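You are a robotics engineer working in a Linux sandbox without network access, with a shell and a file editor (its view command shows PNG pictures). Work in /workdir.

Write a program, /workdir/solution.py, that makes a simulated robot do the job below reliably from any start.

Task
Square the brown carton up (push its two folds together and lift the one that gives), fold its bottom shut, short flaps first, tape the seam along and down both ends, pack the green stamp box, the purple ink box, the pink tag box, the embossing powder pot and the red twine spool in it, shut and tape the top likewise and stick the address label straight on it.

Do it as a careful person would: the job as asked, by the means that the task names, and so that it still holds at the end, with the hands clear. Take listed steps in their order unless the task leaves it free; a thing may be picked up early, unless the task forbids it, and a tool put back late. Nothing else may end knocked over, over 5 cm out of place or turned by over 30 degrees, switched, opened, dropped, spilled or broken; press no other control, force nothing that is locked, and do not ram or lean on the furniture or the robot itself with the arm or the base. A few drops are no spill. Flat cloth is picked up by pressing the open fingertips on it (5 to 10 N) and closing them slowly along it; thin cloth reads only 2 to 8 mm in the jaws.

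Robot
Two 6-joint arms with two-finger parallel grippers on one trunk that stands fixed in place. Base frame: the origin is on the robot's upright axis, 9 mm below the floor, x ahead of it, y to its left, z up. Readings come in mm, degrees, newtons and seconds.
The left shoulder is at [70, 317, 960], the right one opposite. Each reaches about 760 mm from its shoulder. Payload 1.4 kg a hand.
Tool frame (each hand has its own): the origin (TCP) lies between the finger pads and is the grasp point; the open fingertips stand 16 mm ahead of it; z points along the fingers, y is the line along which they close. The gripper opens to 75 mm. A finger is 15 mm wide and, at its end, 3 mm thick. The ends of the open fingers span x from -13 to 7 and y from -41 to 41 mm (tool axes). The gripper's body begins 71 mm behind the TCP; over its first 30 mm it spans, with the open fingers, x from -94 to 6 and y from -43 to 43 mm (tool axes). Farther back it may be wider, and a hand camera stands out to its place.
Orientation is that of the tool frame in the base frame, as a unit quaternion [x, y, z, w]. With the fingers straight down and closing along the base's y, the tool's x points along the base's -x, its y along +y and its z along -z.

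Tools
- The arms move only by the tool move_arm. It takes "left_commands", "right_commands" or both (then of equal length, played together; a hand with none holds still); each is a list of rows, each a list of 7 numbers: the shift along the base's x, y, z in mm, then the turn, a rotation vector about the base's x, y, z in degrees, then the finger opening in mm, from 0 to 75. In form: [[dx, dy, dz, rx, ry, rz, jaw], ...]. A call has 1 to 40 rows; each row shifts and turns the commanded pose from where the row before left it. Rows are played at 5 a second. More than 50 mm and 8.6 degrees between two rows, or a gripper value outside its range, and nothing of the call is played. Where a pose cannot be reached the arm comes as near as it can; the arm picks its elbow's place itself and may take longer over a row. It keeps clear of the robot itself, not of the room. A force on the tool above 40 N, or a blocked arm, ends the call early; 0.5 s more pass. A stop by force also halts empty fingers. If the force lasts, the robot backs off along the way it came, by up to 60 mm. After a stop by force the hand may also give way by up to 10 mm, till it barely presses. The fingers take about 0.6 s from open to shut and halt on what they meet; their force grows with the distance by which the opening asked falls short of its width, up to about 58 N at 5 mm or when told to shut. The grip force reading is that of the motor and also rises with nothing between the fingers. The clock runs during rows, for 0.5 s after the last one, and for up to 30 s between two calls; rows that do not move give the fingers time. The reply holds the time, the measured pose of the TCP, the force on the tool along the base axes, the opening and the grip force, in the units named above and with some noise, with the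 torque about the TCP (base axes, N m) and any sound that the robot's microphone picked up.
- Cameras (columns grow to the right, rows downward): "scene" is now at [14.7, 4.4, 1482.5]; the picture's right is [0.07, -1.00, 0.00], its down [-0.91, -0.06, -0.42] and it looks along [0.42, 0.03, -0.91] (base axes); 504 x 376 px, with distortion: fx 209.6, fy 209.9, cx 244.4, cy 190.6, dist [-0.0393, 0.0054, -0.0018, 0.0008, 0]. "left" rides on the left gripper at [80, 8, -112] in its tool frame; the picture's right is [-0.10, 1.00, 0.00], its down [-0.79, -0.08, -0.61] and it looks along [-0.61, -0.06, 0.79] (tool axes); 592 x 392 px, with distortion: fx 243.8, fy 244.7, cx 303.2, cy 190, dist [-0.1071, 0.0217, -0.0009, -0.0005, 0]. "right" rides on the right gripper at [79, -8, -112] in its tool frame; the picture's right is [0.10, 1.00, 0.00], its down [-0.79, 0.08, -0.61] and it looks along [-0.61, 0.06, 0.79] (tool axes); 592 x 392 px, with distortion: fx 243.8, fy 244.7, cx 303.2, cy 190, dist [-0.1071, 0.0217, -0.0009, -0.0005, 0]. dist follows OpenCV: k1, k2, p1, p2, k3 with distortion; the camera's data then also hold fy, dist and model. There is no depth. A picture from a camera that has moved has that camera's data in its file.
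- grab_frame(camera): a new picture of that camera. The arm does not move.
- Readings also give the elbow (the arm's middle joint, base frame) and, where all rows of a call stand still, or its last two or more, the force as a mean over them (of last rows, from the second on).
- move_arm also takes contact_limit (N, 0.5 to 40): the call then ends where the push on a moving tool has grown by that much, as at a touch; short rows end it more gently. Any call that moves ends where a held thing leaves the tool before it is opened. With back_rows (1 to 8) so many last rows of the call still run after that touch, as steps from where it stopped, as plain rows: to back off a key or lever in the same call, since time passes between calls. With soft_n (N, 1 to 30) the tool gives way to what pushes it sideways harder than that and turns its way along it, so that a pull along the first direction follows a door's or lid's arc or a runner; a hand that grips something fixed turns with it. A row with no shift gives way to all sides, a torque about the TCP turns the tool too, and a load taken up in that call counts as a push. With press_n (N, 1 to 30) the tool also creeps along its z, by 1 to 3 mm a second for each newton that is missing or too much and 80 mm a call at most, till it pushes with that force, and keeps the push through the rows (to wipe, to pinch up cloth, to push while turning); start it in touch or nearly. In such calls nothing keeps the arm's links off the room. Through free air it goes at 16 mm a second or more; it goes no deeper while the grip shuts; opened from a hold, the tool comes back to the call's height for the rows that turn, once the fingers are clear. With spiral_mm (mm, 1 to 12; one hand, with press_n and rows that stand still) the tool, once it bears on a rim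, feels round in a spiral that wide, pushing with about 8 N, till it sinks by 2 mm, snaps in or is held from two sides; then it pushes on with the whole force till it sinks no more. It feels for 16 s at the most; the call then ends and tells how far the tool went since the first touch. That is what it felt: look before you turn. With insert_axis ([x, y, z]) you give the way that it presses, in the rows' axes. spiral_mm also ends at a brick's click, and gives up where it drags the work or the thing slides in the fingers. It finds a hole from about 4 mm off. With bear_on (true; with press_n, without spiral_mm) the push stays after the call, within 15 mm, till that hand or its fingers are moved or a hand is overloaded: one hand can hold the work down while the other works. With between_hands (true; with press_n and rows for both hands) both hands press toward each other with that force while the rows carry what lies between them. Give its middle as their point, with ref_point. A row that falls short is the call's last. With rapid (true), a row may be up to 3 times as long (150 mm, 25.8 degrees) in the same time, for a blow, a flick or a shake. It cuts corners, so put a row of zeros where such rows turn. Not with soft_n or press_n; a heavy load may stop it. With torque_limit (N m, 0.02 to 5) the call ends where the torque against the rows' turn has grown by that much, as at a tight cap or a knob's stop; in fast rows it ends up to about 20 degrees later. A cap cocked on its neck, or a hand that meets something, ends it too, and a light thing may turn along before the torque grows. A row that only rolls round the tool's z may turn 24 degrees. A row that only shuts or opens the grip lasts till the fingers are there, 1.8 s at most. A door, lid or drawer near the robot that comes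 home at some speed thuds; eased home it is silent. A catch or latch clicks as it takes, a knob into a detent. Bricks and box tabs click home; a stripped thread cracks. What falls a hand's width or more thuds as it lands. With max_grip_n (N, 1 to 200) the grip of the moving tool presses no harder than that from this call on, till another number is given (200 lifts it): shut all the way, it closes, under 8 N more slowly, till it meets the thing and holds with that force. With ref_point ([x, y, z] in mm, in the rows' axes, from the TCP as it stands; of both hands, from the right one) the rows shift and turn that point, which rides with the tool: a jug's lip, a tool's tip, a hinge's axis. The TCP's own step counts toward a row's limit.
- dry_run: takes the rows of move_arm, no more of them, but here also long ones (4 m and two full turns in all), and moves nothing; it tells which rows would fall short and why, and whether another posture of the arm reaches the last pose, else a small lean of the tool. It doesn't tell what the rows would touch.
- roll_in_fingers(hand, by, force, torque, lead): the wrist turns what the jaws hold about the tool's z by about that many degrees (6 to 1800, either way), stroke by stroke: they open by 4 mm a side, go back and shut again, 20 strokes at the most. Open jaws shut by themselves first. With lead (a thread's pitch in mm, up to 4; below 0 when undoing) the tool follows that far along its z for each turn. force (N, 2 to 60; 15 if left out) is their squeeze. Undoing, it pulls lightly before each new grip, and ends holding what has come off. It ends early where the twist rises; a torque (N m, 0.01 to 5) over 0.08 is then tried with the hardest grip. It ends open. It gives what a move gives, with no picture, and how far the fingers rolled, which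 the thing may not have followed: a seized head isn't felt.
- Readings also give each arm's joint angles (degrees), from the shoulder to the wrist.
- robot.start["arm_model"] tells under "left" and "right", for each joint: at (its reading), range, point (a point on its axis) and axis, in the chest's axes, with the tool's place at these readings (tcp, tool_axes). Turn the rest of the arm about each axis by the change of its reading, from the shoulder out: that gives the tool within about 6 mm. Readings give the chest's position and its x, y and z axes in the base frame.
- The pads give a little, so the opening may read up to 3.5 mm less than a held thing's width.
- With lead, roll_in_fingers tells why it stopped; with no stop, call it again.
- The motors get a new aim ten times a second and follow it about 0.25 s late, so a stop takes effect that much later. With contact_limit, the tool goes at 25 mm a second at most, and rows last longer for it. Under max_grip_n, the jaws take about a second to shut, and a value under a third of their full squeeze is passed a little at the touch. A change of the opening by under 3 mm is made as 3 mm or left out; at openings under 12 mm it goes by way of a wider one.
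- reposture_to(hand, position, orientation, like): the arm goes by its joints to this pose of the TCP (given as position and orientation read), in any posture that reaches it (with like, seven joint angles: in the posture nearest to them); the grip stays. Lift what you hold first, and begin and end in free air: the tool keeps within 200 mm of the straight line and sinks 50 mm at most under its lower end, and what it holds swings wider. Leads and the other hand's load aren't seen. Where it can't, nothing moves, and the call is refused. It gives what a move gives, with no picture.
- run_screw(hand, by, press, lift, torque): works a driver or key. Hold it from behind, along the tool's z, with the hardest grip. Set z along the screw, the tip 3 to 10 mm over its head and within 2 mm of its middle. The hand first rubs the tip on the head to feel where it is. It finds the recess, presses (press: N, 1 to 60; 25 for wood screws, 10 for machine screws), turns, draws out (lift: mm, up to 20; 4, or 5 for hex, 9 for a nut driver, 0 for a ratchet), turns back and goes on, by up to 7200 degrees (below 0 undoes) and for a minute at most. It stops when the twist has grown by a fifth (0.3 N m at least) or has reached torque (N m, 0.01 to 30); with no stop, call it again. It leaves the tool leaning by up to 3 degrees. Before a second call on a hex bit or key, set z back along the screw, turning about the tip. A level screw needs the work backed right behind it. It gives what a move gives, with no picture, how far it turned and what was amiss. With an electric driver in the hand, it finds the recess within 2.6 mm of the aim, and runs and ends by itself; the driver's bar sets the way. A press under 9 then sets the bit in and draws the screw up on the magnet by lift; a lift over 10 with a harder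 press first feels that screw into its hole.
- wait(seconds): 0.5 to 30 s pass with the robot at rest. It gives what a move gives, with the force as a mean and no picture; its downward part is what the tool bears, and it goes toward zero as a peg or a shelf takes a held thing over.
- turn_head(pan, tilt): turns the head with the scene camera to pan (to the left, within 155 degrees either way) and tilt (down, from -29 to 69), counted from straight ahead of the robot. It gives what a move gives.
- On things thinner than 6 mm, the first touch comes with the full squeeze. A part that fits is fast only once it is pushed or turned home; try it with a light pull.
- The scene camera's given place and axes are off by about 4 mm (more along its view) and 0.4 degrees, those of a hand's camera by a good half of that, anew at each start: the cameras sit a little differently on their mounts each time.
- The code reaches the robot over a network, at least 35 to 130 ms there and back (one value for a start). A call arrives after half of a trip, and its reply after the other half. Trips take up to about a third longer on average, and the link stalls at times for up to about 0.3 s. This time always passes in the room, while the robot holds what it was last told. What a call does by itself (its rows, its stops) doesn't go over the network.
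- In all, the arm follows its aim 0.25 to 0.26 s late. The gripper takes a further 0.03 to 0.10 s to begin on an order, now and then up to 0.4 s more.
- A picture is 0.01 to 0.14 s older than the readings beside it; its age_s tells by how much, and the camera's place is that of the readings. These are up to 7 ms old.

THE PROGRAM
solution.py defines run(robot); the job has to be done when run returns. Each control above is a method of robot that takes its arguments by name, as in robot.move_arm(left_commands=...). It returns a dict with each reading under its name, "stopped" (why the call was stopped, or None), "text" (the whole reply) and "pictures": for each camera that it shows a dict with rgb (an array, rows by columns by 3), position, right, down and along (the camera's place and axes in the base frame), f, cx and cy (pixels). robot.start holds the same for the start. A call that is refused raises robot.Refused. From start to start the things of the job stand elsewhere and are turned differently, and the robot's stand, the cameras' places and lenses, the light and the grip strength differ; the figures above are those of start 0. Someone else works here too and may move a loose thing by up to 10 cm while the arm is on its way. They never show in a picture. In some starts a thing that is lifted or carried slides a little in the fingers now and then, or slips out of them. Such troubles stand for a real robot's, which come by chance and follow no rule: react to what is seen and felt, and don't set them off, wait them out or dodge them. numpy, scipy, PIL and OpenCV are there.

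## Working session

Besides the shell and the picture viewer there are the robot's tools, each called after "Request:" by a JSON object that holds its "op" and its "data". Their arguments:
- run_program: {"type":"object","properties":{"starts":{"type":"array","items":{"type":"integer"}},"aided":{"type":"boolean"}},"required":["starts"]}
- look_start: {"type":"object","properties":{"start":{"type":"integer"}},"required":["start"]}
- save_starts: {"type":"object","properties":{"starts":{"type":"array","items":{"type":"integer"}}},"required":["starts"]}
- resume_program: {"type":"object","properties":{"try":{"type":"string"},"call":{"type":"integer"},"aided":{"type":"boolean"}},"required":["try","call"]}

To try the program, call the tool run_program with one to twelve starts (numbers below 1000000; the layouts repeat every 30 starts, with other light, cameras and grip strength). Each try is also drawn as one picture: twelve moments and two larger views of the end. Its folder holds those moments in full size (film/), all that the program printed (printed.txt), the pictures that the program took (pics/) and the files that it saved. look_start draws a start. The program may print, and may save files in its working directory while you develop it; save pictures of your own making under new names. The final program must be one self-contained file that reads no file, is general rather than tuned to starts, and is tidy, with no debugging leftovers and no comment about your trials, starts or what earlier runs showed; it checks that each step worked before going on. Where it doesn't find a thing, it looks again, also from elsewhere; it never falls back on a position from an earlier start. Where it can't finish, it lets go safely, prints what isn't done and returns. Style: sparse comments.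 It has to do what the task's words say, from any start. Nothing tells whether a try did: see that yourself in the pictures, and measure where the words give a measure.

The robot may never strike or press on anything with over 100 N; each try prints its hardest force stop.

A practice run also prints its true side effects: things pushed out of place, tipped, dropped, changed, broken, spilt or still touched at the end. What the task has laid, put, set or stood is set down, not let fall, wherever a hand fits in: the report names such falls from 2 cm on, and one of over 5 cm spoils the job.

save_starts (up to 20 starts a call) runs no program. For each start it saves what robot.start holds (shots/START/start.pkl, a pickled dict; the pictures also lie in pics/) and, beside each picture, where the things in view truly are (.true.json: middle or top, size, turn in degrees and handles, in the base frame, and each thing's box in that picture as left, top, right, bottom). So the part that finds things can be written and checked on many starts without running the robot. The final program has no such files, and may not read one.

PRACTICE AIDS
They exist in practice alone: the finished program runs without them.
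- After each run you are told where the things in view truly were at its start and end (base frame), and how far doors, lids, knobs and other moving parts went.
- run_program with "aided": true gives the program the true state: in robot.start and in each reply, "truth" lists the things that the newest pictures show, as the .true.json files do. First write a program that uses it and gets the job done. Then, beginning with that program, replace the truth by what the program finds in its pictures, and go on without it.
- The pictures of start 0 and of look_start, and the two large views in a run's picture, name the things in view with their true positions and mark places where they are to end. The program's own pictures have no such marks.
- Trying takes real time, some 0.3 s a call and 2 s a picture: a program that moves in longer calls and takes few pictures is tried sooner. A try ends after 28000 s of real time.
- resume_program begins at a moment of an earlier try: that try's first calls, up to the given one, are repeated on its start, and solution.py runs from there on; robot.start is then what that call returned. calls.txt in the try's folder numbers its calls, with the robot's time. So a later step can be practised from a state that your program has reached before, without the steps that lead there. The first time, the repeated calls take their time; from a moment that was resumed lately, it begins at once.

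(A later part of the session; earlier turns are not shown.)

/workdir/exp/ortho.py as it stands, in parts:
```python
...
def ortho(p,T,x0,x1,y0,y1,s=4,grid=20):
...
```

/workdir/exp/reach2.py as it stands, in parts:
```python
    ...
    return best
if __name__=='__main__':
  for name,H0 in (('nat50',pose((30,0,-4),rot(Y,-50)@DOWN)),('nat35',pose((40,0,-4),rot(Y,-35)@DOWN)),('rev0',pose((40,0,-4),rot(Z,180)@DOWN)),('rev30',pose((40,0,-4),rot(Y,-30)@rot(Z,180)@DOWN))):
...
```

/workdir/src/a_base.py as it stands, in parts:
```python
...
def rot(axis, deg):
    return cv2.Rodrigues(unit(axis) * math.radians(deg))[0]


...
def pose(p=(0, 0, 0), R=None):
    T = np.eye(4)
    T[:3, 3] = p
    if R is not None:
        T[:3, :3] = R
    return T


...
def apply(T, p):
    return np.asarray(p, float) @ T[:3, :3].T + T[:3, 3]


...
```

```bash
cd /workdir && cat exp/lib0.py && cat exp/gun.py && cat mk.sh last.sh fake.py
```

```text
import pickle, base64
np.set_printoptions(precision=1, suppress=True, linewidth=220)
def log(*a):
    s = " ".join(" ".join(str(x).split()) if isinstance(x, np.ndarray) else str(x) for x in a).replace('[ ', '[').replace('. ', ' ').replace('.]', ']')
    with open("log.txt", "a") as f: f.write(s + "\n")

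def tool_pose(r, h):
    return pose(r[h + "_position"], Rotation.from_quat(r[h + "_orientation"]).as_matrix())
KP = vec(80, 80, 80, 10, 10, 10)
class Bot:
    KEEP = ('raw', 'cmd', 'jaw', 'n', 'truth', 'load', 'qc', 'mem', 'bias', 'r')
    def __init__(self, robot, start):
        self.cal = CALS[str(start)]
        self.robot = robot
        self.r = robot.start
        self.kin = {h: Kinematics(MODEL, h) for h in HANDS}
        self.states = {}
        if RESUME:
            self.__dict__.update(pickle.loads(base64.b64decode(RESUME)))
            return
        self.raw = {h: tool_pose(self.r, h) for h in HANDS}
        self.cmd = {h: self.at(h) for h in HANDS}
        self.qc = {h: self.q(h) for h in HANDS}
        self.jaw = {h: 75 for h in HANDS}
        self.load = {h: None for h in HANDS}
        self.bias = {h: np.zeros(6) for h in HANDS}
        self.truth = {}; self.mem = {}
        self.n = 0
        self.note(self.r)
    def call(self, name, **kw):
        self.save()
        r = getattr(self.robot, name)(**kw); self.n += 1; self.note(r)
        if 'left_position' in r: self.r = {k: v for k, v in r.items() if k != 'pictures'}
        extra = [k for k in r if k not in KNOWN and not k.endswith(KNOWN_END)]
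        if extra: log('   EXTRA', {k: r[k] for k in extra})
        return r
    def save(self):
        pass
    def keep(self):
        with open('states.pkl', 'ab') as f: pickle.dump({k: getattr(self, k) for k in self.KEEP}, f)
    def note(self, r):
        for t in r.get('truth', []): self.truth[t['name']] = dict(t, n=self.n)
    def q(self, h):
        return np.array(self.r[h + '_joint angles'])[Kinematics.USED]
    def at(self, h):
        q = self.q(h); K = self.kin[h]
        return K.fk(q + self.err(h, q)) @ inv(K.fk(q)) @ tool_pose(self.r, h)
    def err(self, h, q):
        c = np.array(self.cal[h])
        return c[0] + c[1] * np.radians(q - vec(15, 20, 90, 50, 90, 10))
    def wait(self, s):
        r = self.call('wait', seconds=s); log(self.n, 'wait', [(r[h + '_ft_force'], r[h + '_wrist_torque']) for h in HANDS]); self.keep()
    def look(self, cam):
        r = self.call('grab_frame', camera=cam)
        log(self.n, 'look', cam)
        p = r['pictures'][cam]
        C = pose(p['position'], Rotation.from_matrix(np.column_stack([p['right'], p['down'], p['along']])).as_matrix())
        if cam != 'scene':
            m = self.cal[cam][3]
            C = self.at(cam) @ inv(tool_pose(self.r, cam)) @ C @ pose(m[:3], from_rotvec(m[3:]))
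        pickle.dump(dict(p, C=C, hands={h: self.at(h) for h in HANDS}, truth=r.get('truth')), open('p%03d_%s.pkl' % (self.n, cam), 'wb'))
        cv2.imwrite('p%03d_%s.png' % (self.n, cam), p['rgb'][..., ::-1])
        self.keep()
        return p
    def give(self, h, q, point, force):
        T, J = self.kin[h].jacobian(q)
        arm = T[:3, :3] @ point
        tau = (np.degrees(J[:3]).T @ force + J[3:].T @ np.cross(arm, force)) / 1000
        return np.degrees(tau / KP)
    def felt(self, h):
        q = self.q(h); d = self.qc[h] - q; pt = vec(0, 0, 16)
        if self.load[h]: d = d - self.give(h, q, self.load[h][0], self.load[h][1] * Z); pt = self.mem.get('tip', pt)
        A = np.array([self.give(h, q, pt, e) for e in np.eye(3)]).T
        return np.linalg.lstsq(A, d, rcond=None)[0]
    def play(self, paths, jaws=None, quiet=False, **kw):
        """path items: T or (T, point in tool, force the tool exerts)"""
        n = max(len(p) for p in paths.values())
        for h, j in (jaws or {}).items(): self.jaw[h] = j
        raws = {h: [] for h in paths}
        for h, p in paths.items():
            q = self.qc[h]; K = self.kin[h]
            for T in p:
                push = None
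                if isinstance(T, tuple): T, push = T[0], T[1:]
                q, m = K.solve(T); q = q - self.err(h, q); e, a = 1 - m, 0
                qq = q + self.bias[h]
                if self.load[h]: qq = qq + self.give(h, q, self.load[h][0], self.load[h][1] * Z)
                if push: qq = qq + self.give(h, q, *push)
                raws[h].append((T, K.fk(np.clip(qq, K.low + .3, K.high - .3)), qq))
                if e > 1 or a > 0.5:
                    log('UNREACHABLE', h, T[:3, 3], q, e, a); print('UNREACHABLE', h, T[:3, 3], q, e, a); return None
        for i in range(0, n, 40):
            args = {}
            for h, p in raws.items():
                p = list(p) + [p[-1]] * (n - len(p))
                rows = []
                for G, T, qq in p[i:i + 40]:
                    A = self.raw[h]
                    d, w = T[:3, 3] - A[:3, 3], to_rotvec(T[:3, :3] @ A[:3, :3].T)
                    s = min(1, 49 / (np.linalg.norm(d) + 1e-9), 8.5 / (np.linalg.norm(w) + 1e-9))
                    rows.append([float(x) for x in list(s * d) + list(s * w) + [self.jaw[h]]])
                    self.cmd[h] = G; self.raw[h] = blend(A, T, s); self.qc[h] = qq
                args[h + '_commands'] = rows
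            r = self.call('move_arm', **args, **kw)
            for h in paths:
                M = self.at(h); T = self.cmd[h]
                if not quiet or r['stopped']: log(self.n, 't%.0f' % r['time_s'], h[0], M[:3, 3].round(), 'err', M[:3, 3] - T[:3, 3], to_rotvec(M[:3, :3] @ T[:3, :3].T), 'F', np.array(r[h + '_ft_force']).round(), 'push', self.felt(h), 'w', r[h + '_width'], r['stopped'] or '')
            if r['stopped']:
                for h in paths: self.cmd[h] = self.at(h); self.raw[h] = tool_pose(r, h); self.qc[h] = self.q(h)
                self.keep()
                break
            self.keep()
        return r
    def line(self, A, B, speed=40, turn=7, n=1):
        d = B[:3, 3] - A[:3, 3]; w = to_rotvec(B[:3, :3] @ A[:3, :3].T)
        n = int(max(n, np.ceil(np.linalg.norm(d) / speed), np.ceil(np.linalg.norm(w) / turn)))
        return [blend(A, B, (i + 1) / n) for i in range(n)]
    def go(self, h, *Ts, jaw=None, speed=40, turn=7, push=None, **kw):
        p = []; A = self.cmd[h]
        for T in Ts:
            p += self.line(A, T, speed, turn); A = T
        if push: p = [(T,) + push for T in p]
        return self.play({h: p}, None if jaw is None else {h: jaw}, **kw)
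    def swing(self, h, T, jaw=None, seed=None):
        K = self.kin[h]
        q0 = K.solve(self.cmd[h])[0]; q1, m = K.solve(T); e, a = 1 - m, 0
        if e > 1 or a > .5: print('SWING unreachable', T[:3, 3], q1, e, a); return None
        n = 2
        while True:
            p = [K.fk(q0 + (q1 - q0) * i / n) for i in range(n + 1)]
            if all(len(self.line(A, B)) == 1 for A, B in zip(p, p[1:])): break
            n += 1
        return self.play({h: p[1:]}, None if jaw is None else {h: jaw})
    def both(self, L, R, speed=40, turn=7, jaws=None, **kw):
        n = max(len(self.line(self.cmd['left'], L, speed, turn)), len(self.line(self.cmd['right'], R, speed, turn)))
        return self.play({'left': self.line(self.cmd['left'], L, speed, turn, n), 'right': self.line(self.cmd['right'], R, speed, turn, n)}, jaws, **kw)
    def grip(self, h, jaw, **kw):
        return self.play({h: [self.cmd[h]] * 2}, {h: jaw}, **kw)
    def tell(self, *words):
        for n, t in self.truth.items():
            if any(w in n for w in words) and t['n'] == self.n:
                log('     ', n.replace('brown carton', 'C'), {k: v for k, v in t.items() if k not in ('name', 'box', 'moves', 'shut_open', 'n')})
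    def angles(self):
        log('      ', ' '.join('%s=%d' % (''.join(w[0] for w in n.split()[2:]).upper()[:2], t['now']) for n, t in sorted(self.truth.items()) if 'now' in t and t['n'] == self.n),
            *[(t['centre'], t['yaw'], t['tilt']) for n, t in self.truth.items() if n == 'brown carton' and t['n'] == self.n])
KNOWN = {'stopped', 'text', 'time_s', 'chest position', 'chest axes', 'head pan, tilt', 'truth', 'pictures', 'taken'}
KNOWN_END = ('_position', '_orientation', '_ft_force', '_wrist_torque', '_width', '_grasp_force', '_joint angles', '_elbow', "tool's z of", 'mean force')
ROLLER = vec(234.5, -32.5, 0)
def gun_at(p, az, phi):
    R = rot(Z, az) @ rot(Y, phi) @ rot(X, 90)
    return pose(np.array(p) - R @ ROLLER, R)
TIP = vec(0, 0, 16)
DOWN = axes(-Z, -X)
def tip_at(p, R):
    return pose(np.array(p, float) - R @ TIP, R)
def see(b, cam='scene'):
    b.look(cam); b.angles()
def carton(b):
    t = b.truth['brown carton']
    return pose(t['centre'], rot(Z, t['yaw']))
def soft(b, h, T, point=TIP):
    return b.kin[h].nearest(T, point)
def hold_pose(side, P, out=0, off=(0, 0, 0), beta=35, cam=1):
    """In a frame with x ahead, y along the carton's length to the left."""
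    n = -side * Y; m = rot(Y, P) @ X; s, c = math.sin(math.radians(beta)), math.cos(math.radians(beta))
    return tip_at(vec(*off) - n * (112 + out), axes(c * n + s * m, cam * (c * m - s * n)))
SIDE = {'left': 1, 'right': -1}
def carry(b, frames, holds, force):
    force = np.broadcast_to(force, len(frames))
    return b.play({h: [(F @ holds[h], TIP, -SIDE[h] * f * F[:3, 1]) for F, f in zip(frames, force)] for h in HANDS})
#!/bin/bash
# mk.sh exp.py [run call]
cd /workdir
python3 - "$@" <<'PY'
import sys,pickle,base64
res=None
if len(sys.argv)>2:
    f=open(f'runs/{sys.argv[2]}/states.pkl','rb')
    try:
        while True:
            s=pickle.load(f)
            if s['n']==int(sys.argv[3]): res=base64.b64encode(pickle.dumps(s)).decode()
    except EOFError: pass
    assert res
src=''.join(open(f).read() for f in ('src/a_base.py','exp/cals.py','exp/lib0.py'))+'RESUME=%r\n'%res+''.join(open(f).read() for f in sys.argv[1].split(','))
compile(src,'s','exec'); open('solution.py','w').write(src)
PY
#!/bin/bash
# last.sh cols scale [tail n]
cd /workdir; R=$(ls -d runs/* | tail -1); echo $R; grep -v "look" $R/log.txt | cut -c1-190
[ -n "$1" ] && ./mont.py $1 $2 $(ls $R/p*.png | tail -n ${3:-100}); true
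"""Runs solution.py against an ideal robot, to catch errors and unreachable poses."""
import pickle, json, sys, os, numpy as np, shutil
from scipy.spatial.transform import Rotation
ns={}; exec(open('/workdir/solution.py').read(),ns)
n=sys.argv[1]
class R:
    class Refused(Exception): pass
    def __init__(s):
        s.start=pickle.load(open(f'/workdir/shots/{n}/start.pkl','rb'))
        s.start['truth']=[t for c in ('scene','left','right') for t in json.load(open(f'/workdir/shots/{n}/pics/000_{c}.true.json'))['things']]
        s.r=dict(s.start); s.r.pop('arm_model'); s.K={h:ns['Kinematics'](s.start,h) for h in ('left','right')}
        if ns.get('RESUME'):
            st=pickle.loads(ns['base64'].b64decode(ns['RESUME'])); s.r.update(st['r']); s.T=dict(st['raw'])
        else: s.T={h:ns['tool_pose'](s.r,h) for h in s.K}
    def move_arm(s,**kw):
        for h in s.K:
            q=np.array(s.r[h+'_joint angles'])[[0,1,3,4,5,6]]
            for r in kw.get(h+'_commands',[]):
                s.T[h]=ns['pose'](s.T[h][:3,3]+r[:3],ns['from_rotvec'](r[3:6])@s.T[h][:3,:3]); q=s.K[h].solve(s.T[h])[0]; s.r[h+'_width']=r[6]
            s.r[h+'_joint angles']=list(np.insert(q,2,0)); s.r[h+'_position']=list(s.T[h][:3,3]); s.r[h+'_orientation']=list(Rotation.from_matrix(s.T[h][:3,:3]).as_quat())
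        return dict(s.r)
    def __getattr__(s,k): return lambda **kw: dict(s.r)
shutil.rmtree('/tmp/fake',ignore_errors=True); os.makedirs('/tmp/fake'); os.chdir('/tmp/fake')
ns['run'](R())
```

```bash
cd /workdir && for i in 6 8 9 11 15 17; do echo "--- e$i"; cat exp/e$i.py; done; ls runs; cat exp/cals.py | cut -c1-600
```

```text
--- e6
def run(robot):
    b = Bot(robot, 9)
    zt = 741 - 3
    b.both(tip_at((460, -20, 850), rot(Y, -15) @ DOWN), pose((330, -330, 950), DOWN))
    b.go('left', tip_at((460, -20, 752), rot(Y, -15) @ DOWN), speed=15); see(b)
    b.go('left', tip_at((460, -20, 751), rot(Y, -15) @ DOWN), push=(TIP, -6 * Z)); see(b, 'left')
    b.go('left', tip_at((510, -5, 751), rot(Y, -15) @ DOWN), speed=8, push=(TIP, -6 * Z)); see(b, 'left')
    b.go('left', tip_at((510, -5, 800), rot(Y, -15) @ DOWN), tip_at((480, 150, 850), rot(Y, -15) @ DOWN)); see(b, 'left'); see(b)
    C = carton(b); C[2, 3] = zt
    def L(u, z, lean): return tip_at(apply(C, (u, 0, z)), rot(X, -lean) @ rot(Y, -10) @ DOWN)
    def R(u, z, lean): return tip_at(apply(C, (u, 0, z)), rot(X, lean) @ rot(Y, -10) @ DOWN)
    b.both(L(-122, 60, 20), R(275, 90, 30), jaws={'left': 0, 'right': 0})
    b.both(L(-122, 0, 20), R(275, 0, 30), speed=12); see(b, 'left'); see(b, 'right')
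    b.both(L(-100, 0, 20), R(245, 0, 30), speed=5); see(b, 'left'); see(b, 'right')
    b.mem['C'] = C
    for a0, a1 in [(0, 15), (15, 40), (40, 65), (65, 90)]:
        A = np.linspace(a0, a1, 7)[1:]
        b.play({'left': [L(-100, 0, 20 + a / 6) for a in A], 'right': [R(105 + 140 * math.cos(math.radians(a)) + a / 15, 138 * math.sin(math.radians(a)), 30 + a / 10) for a in A]})
        see(b, 'left'); see(b, 'right')
    see(b)
    b.both(L(-125, 10, 35), R(150, 140, 39), speed=8); see(b)
    b.wait(3); see(b)
--- e8
def run(robot):
    b = Bot(robot, 9)
    C = carton(b); C[2, 3] = 738
    def L(u, z, lean=35): return tip_at(apply(C, (u, 15, z)), rot(X, -lean) @ DOWN)
    def R(u, z, lean=35): return tip_at(apply(C, (u, 15, z)), rot(X, lean) @ DOWN)
    def tip(h): return apply(inv(C), apply(b.at(h), TIP))
    b.both(L(-122, 60), R(275, 90), jaws={'left': 0, 'right': 0})
    b.both(L(-118, -6), R(270, -6), speed=12); see(b, 'left'); see(b, 'right')
    zl, zr = tip('left')[2], tip('right')[2]; log('table', zl, zr)
    d = C[:3, 0]
    for dz in (1, 3, 4.5, 6, 7.5, 9):
        b.play({'left': [(L(-108, zl), TIP, -3 * Z)] * 4, 'right': [R(275, zr + dz - 2)] * 2 + [R(270, zr + dz), R(265, zr + dz)]}, quiet=True)
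        l, r = L(-108, zl), R(258, zr + dz)
        b.play({'left': [(l, TIP, f * d - 3 * Z) for f in (0, 1, 2, 3, 4)], 'right': [(r, TIP, -f * d) for f in (0, 1, 2, 3, 4)]}, quiet=True)
        log('dz', dz, tip('left') - zl * Z, tip('right') - zr * Z)
        F = np.linspace(5, 26, 8)
        b.play({'left': [(l, TIP, f * d - 3 * Z) for f in F], 'right': [(shifted(r, (f - 5) * 0.8 * Z), TIP, -f * d) for f in F]})
        see(b, 'left'); log(b.truth['brown carton left wall']['now'])
        if b.truth['brown carton left wall']['now'] > 5: break
        b.play({'left': [(l, TIP, f * d - 3 * Z) for f in F[::-2]], 'right': [(shifted(r, (f - 5) * 0.8 * Z), TIP, -f * d) for f in F[::-2]]}, quiet=True)
    see(b); see(b, 'right')
--- e9
def run(robot):
    b = Bot(robot, 9)
    C = carton(b); C[2, 3] = 739
    def L(u, z, lean=35): return tip_at(apply(C, (u, 17, z)), rot(X, -lean) @ DOWN)
    def R(u, z, lean=35): return tip_at(apply(C, (u, 12, z)), rot(X, lean) @ DOWN)
    def tip(h): return apply(inv(C), apply(b.at(h), TIP))
    log(tip('left'), tip('right'))
    d = C[:3, 0]
    ul = tip('left')[0]
    def arc(ths):
        pl, pr = [], []
        for th in ths:
            f = np.interp(th, (10, 14, 20, 40, 60), (20, 12, 6, 2, 0.5))
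            r = np.interp(th, (10, 30, 60, 80), (150, 150, 140, 120))
            s, c = math.sin(math.radians(th)), math.cos(math.radians(th))
            pl.append((L(ul, 0, np.interp(th, (40, 90, 130), (35, 45, 55))), TIP, f * d - 2 * Z))
            pr.append((R(110 + r * c, r * s), TIP, -f * d))
        b.play({'left': pl, 'right': pr}); log(tip('left'), tip('right')); see(b)
    arc(np.linspace(11, 30, 10))
    arc(np.linspace(33, 60, 8))
    arc(np.linspace(64, 90, 7))
    b.go('right', R(150, 115), speed=10); see(b)
    b.go('right', R(200, 115), speed=10); see(b)
    b.wait(10); see(b)
--- e11
def run(robot):
    b = Bot(robot, 9)
    C = carton(b); C[2, 3] = 739
    def L(u, z, lean=35): return soft(b, 'left', tip_at(apply(C, (u, 22, z)), rot(X, -lean) @ DOWN))
    def R(u, z, lean=35): return soft(b, 'right', tip_at(apply(C, (u, 20, z)), rot(X, lean) @ DOWN))
    def tip(h): return apply(inv(C), apply(b.at(h), TIP))
    d = C[:3, 0]
    def arc(th):
        c, s = math.cos(math.radians(th)), math.sin(math.radians(th))
        return (R(113 + 152 * c, 152 * s + 2, np.interp(th, (90, 140), (35, 25))), TIP, -(c * d + s * Z) * np.interp(th, (90, 140), (10, 3)) + 3.5 * (-s * d + c * Z))
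    b.play({'right': [arc(91)] * 3})
    b.go('left', L(-120, 30), L(-190, 150), L(-250, 220), speed=25); see(b)
    for a in (100, 120, 140):
        b.play({'right': [arc(t) for t in np.linspace(a - 8, a + 10, 6)]}); log(tip('right')); see(b)
    T = b.cmd['right']
    b.go('right', soft(b, 'right', shifted(T, 30 * Z)), soft(b, 'right', shifted(T, 130 * Z + 40 * d)), speed=8); see(b)
    b.wait(20); see(b); see(b, 'left'); see(b, 'right')
--- e15
def run(robot):
    b = Bot(robot, 9)
    A = pose((446.5, 15.5, 816.5), rot(Z, 1))
    off = (0, 0, 0)
    def at(F, P, out, up=0): return [soft(b, h, shifted(F @ hold_pose(SIDE[h], P, out, off, 30), up * Z)) for h in HANDS]
    b.both(*at(A, 50, 40, 40), jaws={'left': 75, 'right': 75}, quiet=True); b.both(*at(A, 32, 20), speed=20, quiet=True)
    holds = {h: hold_pose(SIDE[h], 32, 0, off, 30) for h in HANDS}
    b.both(*at(A, 32, 0), speed=5, quiet=True)
    carry(b, [A] * 4, holds, (2, 4, 6, 8)); see(b)
    def F(a): return pose((446.5, 15.5, 739 + 125 * math.sin(math.radians(a)) + 78 * math.cos(math.radians(a))), rot(Y, a))
    for a in (6, 12, 18, 24, 36, 48):
        carry(b, b.line(F(a - 6 if a < 30 else a - 12), F(a), 8, 3), holds, 8); see(b)
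        t = b.truth['brown carton back wall']; log(t['centre'], t['axis'])
        if a > 20 and abs(t['axis'][2]) < .1: return
    carry(b, [F(a) for a in np.linspace(52, 86, 10)], holds, 8); see(b)
    B = shifted(F(86), -8 * Z)
    carry(b, [B] * 5, holds, (6, 6, 4, 2, 0))
    b.both(*at(B, 32, 40), speed=10); see(b); see(b, 'right'); b.tell('wall')
--- e17
def run(robot):
    b = Bot(robot, 9)
    A = pose((446.5, 15.5, 816.5), rot(Z, 1))
    off = (-20, 0, 0)
    def at(F, P, out, up=0): return [soft(b, h, shifted(F @ hold_pose(SIDE[h], P, out, off, 30), up * Z)) for h in HANDS]
    b.both(*at(A, 50, 40, 40), jaws={'left': 0, 'right': 0}, quiet=True); b.both(*at(A, 33, 20), speed=20, quiet=True)
    holds = {h: hold_pose(SIDE[h], 33, 0, off, 30) for h in HANDS}
    b.both(*at(A, 33, 0), speed=5, quiet=True)
    carry(b, [A] * 4, holds, (2, 4, 6, 7)); see(b)
    def F(a): return pose((446.5, 15.5, 739 + 125 * math.sin(math.radians(a)) + 78 * math.cos(math.radians(a))), rot(Y, a))
    def roll(As, f=7): b.play({h: [(at(F(a), 33, 0)[i], TIP, -SIDE[h] * f * Y) for a in As] for i, h in enumerate(HANDS)})
    for a in (20, 45, 70, 90):
        roll(np.linspace(a - 20, a, 7)); see(b)
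        t = b.truth['brown carton back wall']; log(t['centre'], t['axis'])
        if abs(t['axis'][2]) < .1: return
    B = shifted(F(90), -8 * Z)
    b.play({h: [(at(B, 33, 0)[i], TIP, -SIDE[h] * f * Y) for f in (7, 7, 7, 4, 2, 0)] for i, h in enumerate(HANDS)})
    b.both(*at(B, 25, 40), speed=10); see(b); see(b, 'right'); b.tell('wall')
003_start0
004_start0
005_start0
005_start11
005_start9
006_start9
007_start9
008_start9
009_start9
010_start9
011_start9
012_start9
013_start9
014_start9
015_start9
016_start9
017_start9
018_start9
019_start9
020_start9
021_start9
022_start9
023_start9
CALS={"209.6_244.4": {"left": [[1.452, -0.463, 0.559, -1.837, -0.388, 1.251], [0.101, -0.062, -0.624, -0.587, -0.19, -0.03], [-0.088, -0.003, -0.056, -0.068, -0.035, -0.03], [0.519, 3.809, -2.915, -0.05, 0.181, 0.117]], "right": [[-2.119, 1.313, -0.572, 3.463, -1.325, -0.037], [-0.119, 0.167, 0.041, -0.577, -0.27, 0.067], [-0.109, -0.008, -0.036, -0.032, -0.008, 0.042], [2.266, 1.216, 5.866, -0.023, 0.062, -0.021]]}, "0": {"left": [[1.452, -0.463, 0.559, -1.837, -0.388, 1.251], [0.101, -0.062, -0.624, -0.587, -0.19, -0.03], [-0.088, -0.003, -0.056, -0.068, -0.035, -0.03], [0.519, 3.809, -2.915
MODEL={'arm_model': {'left': {'at': [-59.1, 1.26, 0.0, 107.03, 71.32, 90.65, -58.88], 'range': [[-148.0, 173.0], [-88.0, 118.0], [0.0, 0.0], [2.0, 175.0], [-88.0, 88.0], [2.0, 178.0], [-118.0, 118.0]], 'point': [[60.0, 300.0, -40.9], [70.3, 317.1, 0.0], [70.3, 317.1, 0.0], [73.3, 322.1, 263.9], [202.4, 537.9, 244.0], [222.9, 572.2, 170.3], [202.4, 538.7, 134.7]], 'axis': [[0.0, 0.0, -1.0], [-0.8581, 0.5135, 0.0], [0.0, 0.0, 0.0], [-0.8581, 0.5135, 0.0], [-0.8581, 0.5135, 0.0], [0.5135, 0.8581, 0.0068], [0.0063, -0.0117, 0.9999]], 'slides': [False, False, False, False, False, False, False], 'tc
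```

View /workdir/start0/pics/000_scene.png

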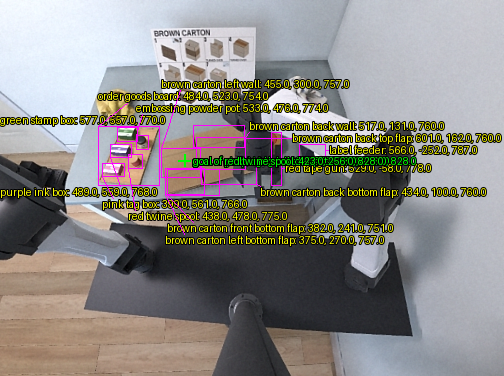

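```bash
cd /workdir && python3 - <<'E'
import json
for c in ('scene',):
    d=json.load(open(f'shots/11/pics/000_{c}.true.json'))
    for t in d['things']: print({k:v for k,v in t.items() if k!='box'})
    print([k for k in d if k!='things'])
E
ls exp v | head -100; cat exp/ortho.py
```

```text
{'name': 'brown carton', 'centre': [447.0, 50.0, 735.0], 'size': [210.0, 101.0, 4.0], 'yaw': -77.0, 'tilt': 0, 'foot_top_z': [733.0, 737.0]}
{'name': 'green stamp box', 'centre': [427.0, 452.0, 754.0], 'size': [66.0, 46.0, 30.0], 'yaw': -23.0, 'tilt': 0, 'foot_top_z': [739.0, 769.0]}
{'name': 'brown carton inside', 'top': [404.0, 39.0, 812.0], 'size': [198.0, 138.0], 'yaw': -77.0}
{'name': 'purple ink box', 'centre': [393.0, 371.0, 752.0], 'size': [70.0, 38.0, 26.0], 'yaw': -23.0, 'tilt': 0, 'foot_top_z': [739.0, 765.0]}
{'name': 'pink tag box', 'centre': [358.0, 288.0, 750.0], 'size': [62.0, 42.0, 22.0], 'yaw': -23.0, 'tilt': 0, 'foot_top_z': [739.0, 761.0]}
{'name': 'embossing powder pot', 'centre': [486.0, 382.0, 758.0], 'size': [41.0, 41.0, 38.0], 'yaw': -23.0, 'tilt': 0, 'foot_top_z': [739.0, 777.0]}
{'name': 'red twine spool', 'centre': [449.0, 294.0, 759.0], 'size': [40.0, 40.0, 40.0], 'yaw': -23.0, 'tilt': 0, 'foot_top_z': [739.0, 779.0]}
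{'name': 'address label', 'centre': [561.0, -459.0, 808.0], 'size': [76.0, 114.0, 0.0], 'yaw': -71.0, 'tilt': 0, 'foot_top_z': [808.0, 809.0]}
{'name': 'label feeder', 'centre': [586.0, -450.0, 771.0], 'size': [120.0, 118.0, 75.0], 'yaw': -71.0, 'tilt': 0, 'foot_top_z': [733.0, 808.0]}
{'name': 'red tape gun', 'centre': [493.0, -261.0, 762.0], 'size': [307.0, 125.0, 58.0], 'yaw': -8.0, 'tilt': 0, 'foot_top_z': [733.0, 791.0], 'handles': [[398.0, -266.0, 762.0]]}
{'name': 'order goods board', 'centre': [424.0, 354.0, 738.0], 'size': [170.0, 280.0, 10.0], 'yaw': -23.0, 'tilt': 0, 'foot_top_z': [733.0, 743.0]}
{'name': 'brown carton right bottom flap', 'centre': [407.0, -145.0, 738.0], 'handles': [[372.0, -129.0, 737.0]], 'moves': 'turns', 'axis': [-0.23, 0.97, -0.03], 'pivot': [444.0, -136.0, 738.0], 'now': -0.0, 'shut_open': [90.0, 0.0]}
{'name': 'brown carton back bottom flap', 'centre': [396.0, -117.0, 744.0], 'handles': [[375.0, -157.0, 744.0]], 'moves': 'turns', 'axis': [0.23, -0.97, 0.0], 'pivot': [433.0, -108.0, 744.0], 'now': 0.0, 'shut_open': [90.0, 0.0]}
{'name': 'brown carton right wall', 'centre': [489.0, -125.0, 738.0], 'moves': 'turns', 'axis': [-0.97, -0.23, 0.0], 'pivot': [472.0, -52.0, 737.0], 'now': 2.0, 'shut_open': [90.0, 0.0]}
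{'name': 'brown carton back wall', 'centre': [482.0, -96.0, 744.0], 'moves': 'turns', 'axis': [-0.97, -0.23, 0.0], 'pivot': [507.0, -198.0, 742.0], 'now': 178.0, 'shut_open': [90.0, 0.0]}
['time_s']
exp:
aik.py
ba.py
ba2.py
ba3.py
cals.py
e0.py
e1.py
e10.py
e11.py
e12.py
e13.py
e14.py
e15.py
e16.py
e17.py
e2.py
e3.py
e4.py
e5.py
e6.py
e7.py
e8.py
e9.py
gun.py
k1.py
kp.py
lib0.py
ortho.py
reach2.py
reach3.py
reach4.py
tr_005_start0.pkl
tr_005_start11.pkl
tr_005_start9.pkl

v:
a.png
b.png
m.png
exec(open('/workdir/src/a_base.py').read())
import pickle
np.set_printoptions(precision=1,suppress=True,linewidth=200)
def Kmat(p): return np.array([[p['f'],0,p['cx']],[0,p['fy'],p['cy']],[0,0,1]])
def proj(p,P):
    c=apply(inv(p['C']),np.reshape(P,(-1,3)))
    return cv2.projectPoints(c,np.zeros(3),np.zeros(3),Kmat(p),p['dist'])[0].reshape(np.shape(P)[:-1]+(2,))
def ortho(p,T,x0,x1,y0,y1,s=4,grid=20):
    xs=np.arange(x0,x1,1/s); ys=np.arange(y1,y0,-1/s)
    P=np.stack(np.meshgrid(xs,ys)+(np.zeros((len(ys),len(xs))),),-1)
    uv=proj(p,apply(T,P)).astype(np.float32)
    im=cv2.remap(p['rgb'][...,::-1].copy(),uv[...,0],uv[...,1],cv2.INTER_CUBIC)
    for x in range(int(np.ceil(x0/grid))*grid,x1,grid):
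        cv2.putText(im,str(x),(int((x-x0)*s),12),0,.4,(255,0,0))
        for y in range(int(np.ceil(y0/grid))*grid,y1,grid):
            cv2.drawMarker(im,(int((x-x0)*s),int((y1-y)*s)),(255,255,0),0,5); cv2.putText(im,str(y),(0,int((y1-y)*s)),0,.4,(255,0,0))
    return im
```

```bash
cd /workdir && cat > exp/lay.py <<'E'
exec(open('/workdir/exp/ortho.py').read())
import json,sys
def things(n):
    d={}
    for c in ('scene','left','right'):
        for t in json.load(open(f'/workdir/shots/{n}/pics/000_{c}.true.json'))['things']: d[t['name']]=t
    return d
def scene(n):
    s=pickle.load(open(f'/workdir/shots/{n}/start.pkl','rb')); p=s['pictures']['scene']
    p['C']=pose(p['position'],np.column_stack([p['right'],p['down'],p['along']])); p['dist']=np.array(p['dist'],float); return p
if __name__=='__main__':
  ims=[]
  for n in range(int(sys.argv[1]),int(sys.argv[2])):
    d=things(n); p=scene(n); z=d['brown carton']['foot_top_z'][0]
    T=pose((0,0,z),rot(Z,-90)); s=.33
    im=ortho(p,T,-750,750,130,900,s,grid=5000)
    def px(P): return (int((-P[1]+750)*s),int((900-P[0])*s))
    def rect(t,x0,x1,y0,y1,col):
        A=pose(t['centre'],rot(Z,t['yaw'])); cv2.polylines(im,[np.array([px(apply(A,(x,y,0))) for x,y in((x0,y0),(x1,y0),(x1,y1),(x0,y1))])],True,col,1)
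    rect(d['brown carton'],-105,255,-125,125,(0,255,255))
    for k,col in(('order goods board',(0,255,0)),('label feeder',(255,0,0)),('red tape gun',(0,0,255))):
        if k in d: a,b=np.array(d[k]['size'][:2])/2; rect(d[k],-a,a,-b,b,col)
    for P in((440,0),(440,300),(440,-300),(240,0),(640,0)): cv2.drawMarker(im,px(P),(255,0,255),0,6)
    cv2.putText(im,str(n),(2,16),0,.6,(0,0,255),2); ims.append(im)
  cv2.imwrite('/workdir/v/a.png',np.vstack([np.hstack(ims[i:i+3]) for i in range(0,len(ims),3)]))
E
python3 exp/lay.py 0 15; cp v/a.png v/b.png; python3 exp/lay.py 15 30
```

```text
Traceback (most recent call last):
  File "/workdir/exp/lay.py", line 14, in <module>
    d=things(n); p=scene(n); z=d['brown carton']['foot_top_z'][0]
                               ~^^^^^^^^^^^^^^^^
KeyError: 'brown carton'
```

View /workdir/v/b.png

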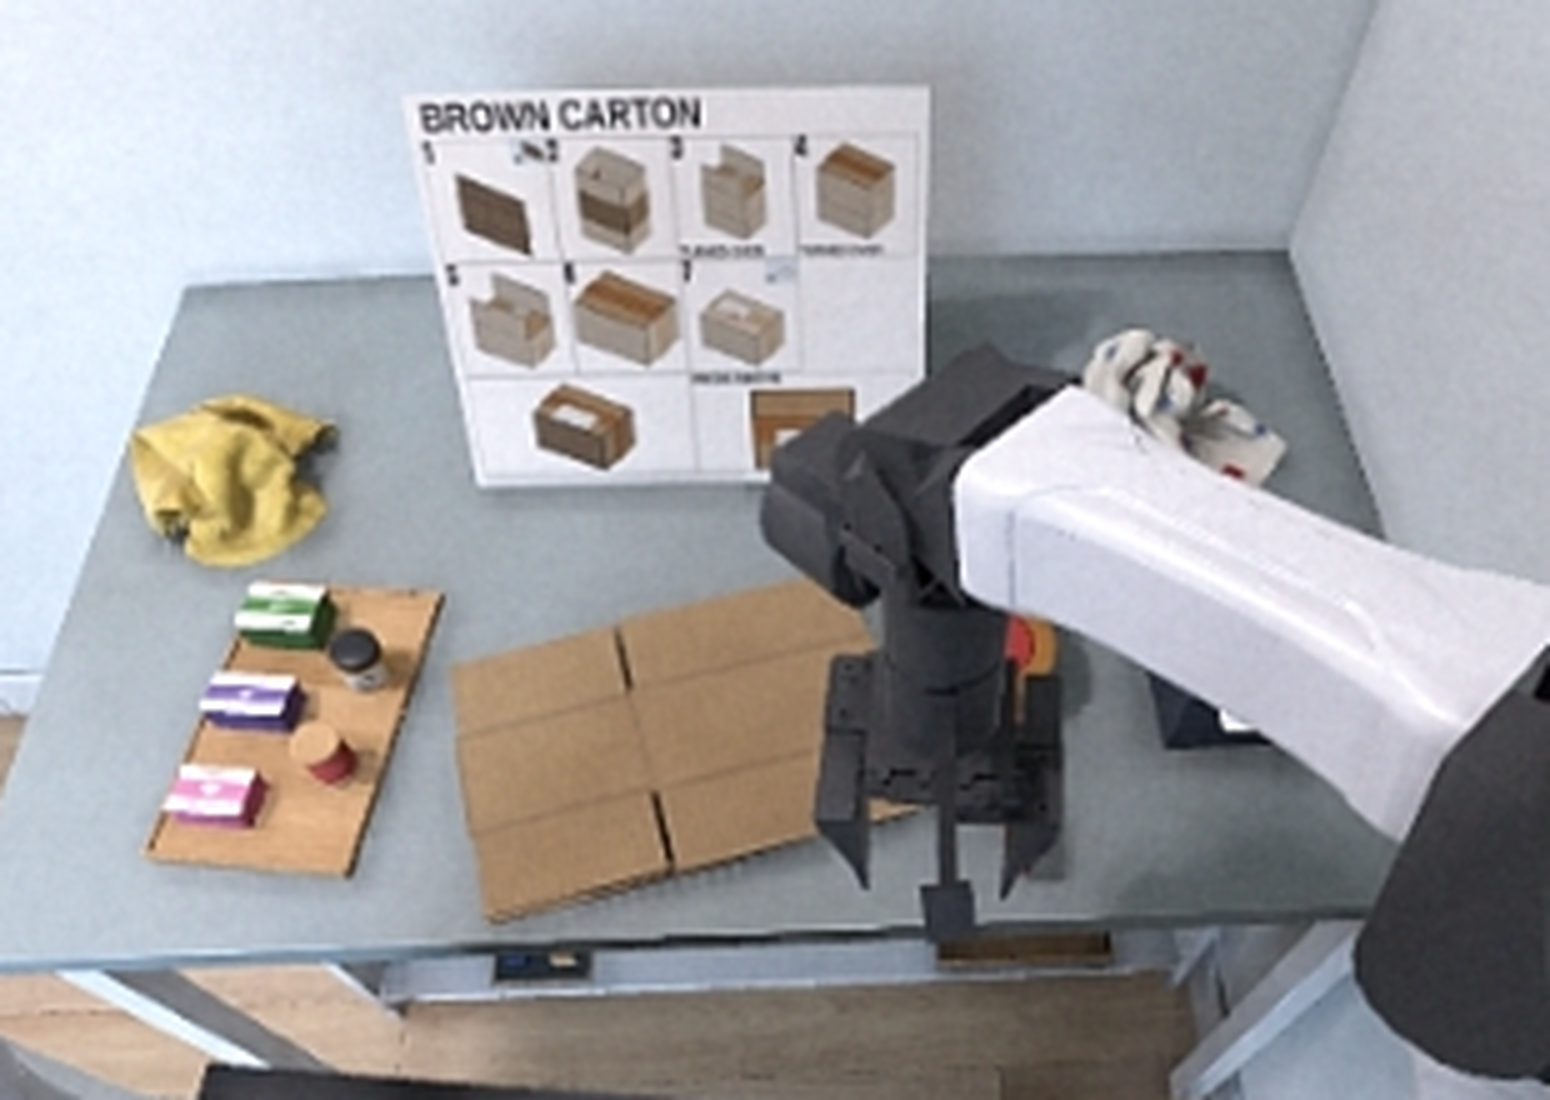

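View /workdir/v/a.png

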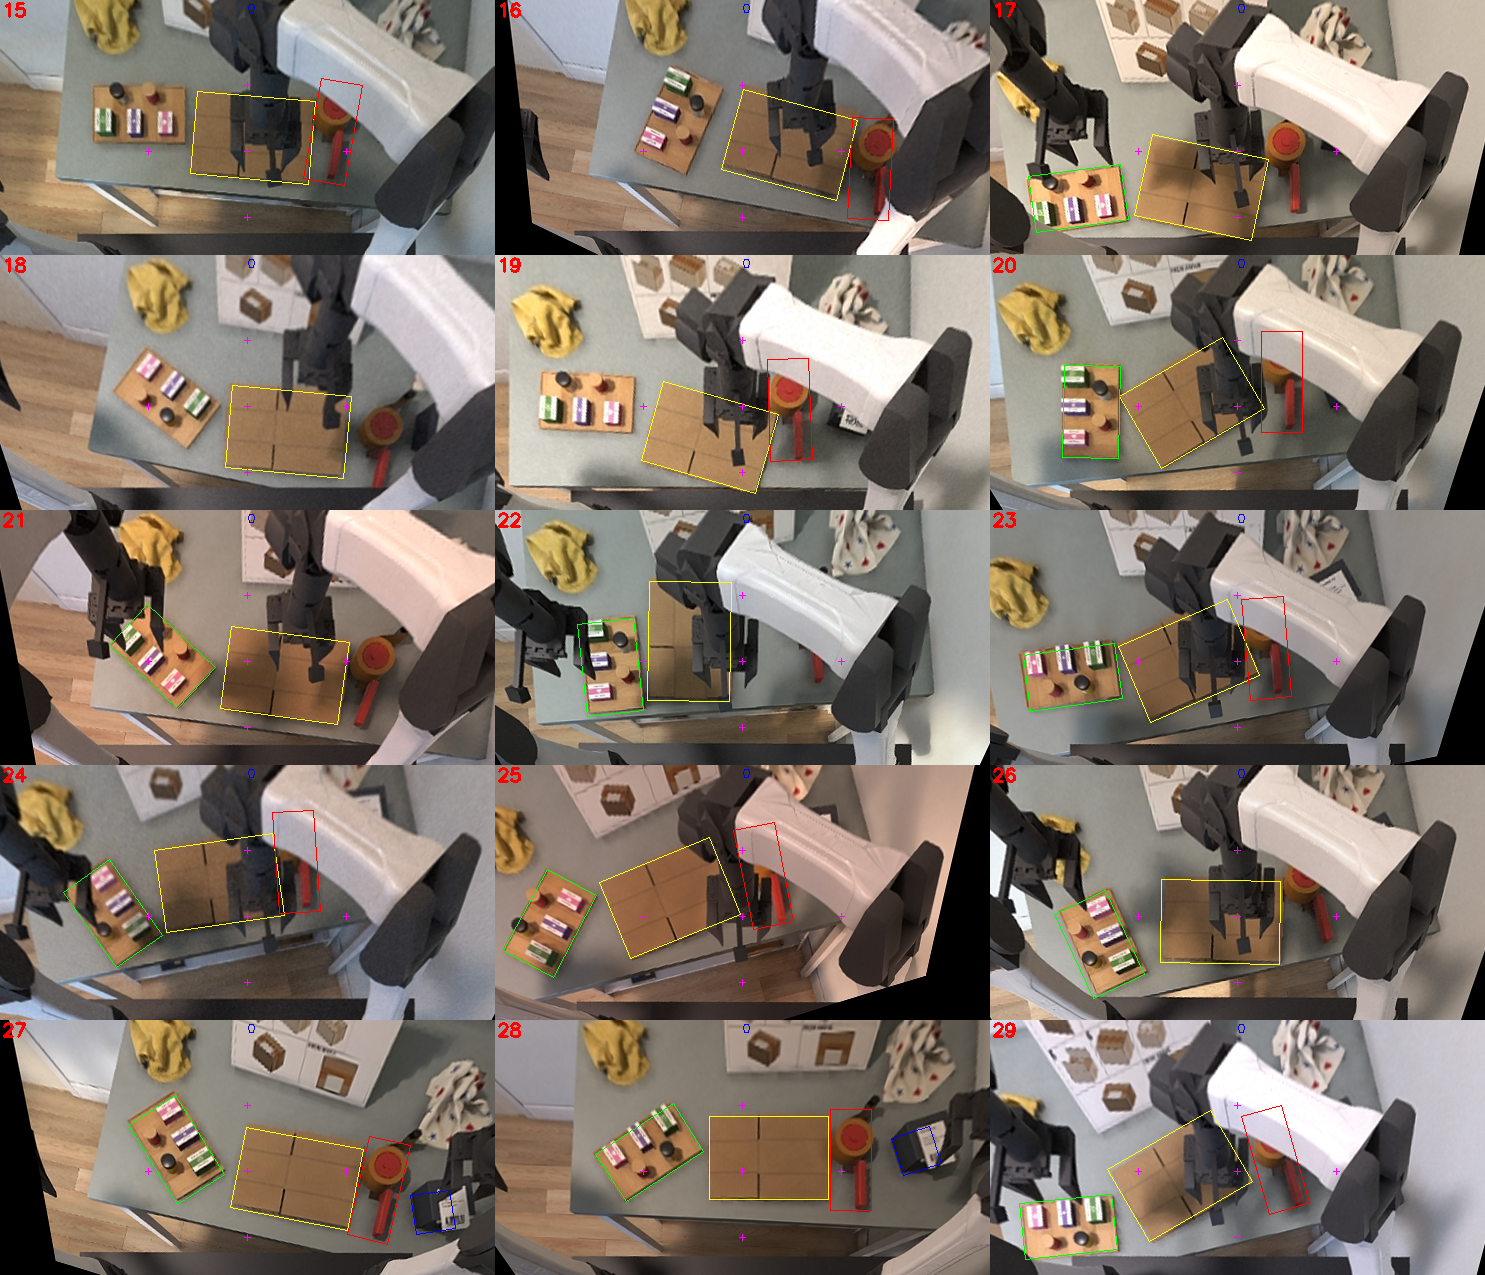

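```bash
cd /workdir && sed -i "s/z=d\['brown carton'\]\['foot_top_z'\]\[0\]/z=d['brown carton']['foot_top_z'][0] if 'brown carton' in d else 742/; s/^    rect(d\['brown carton'\]/    if 'brown carton' in d: rect(d['brown carton']/" exp/lay.py && python3 exp/lay.py 0 15
```

```text
(no output)
```

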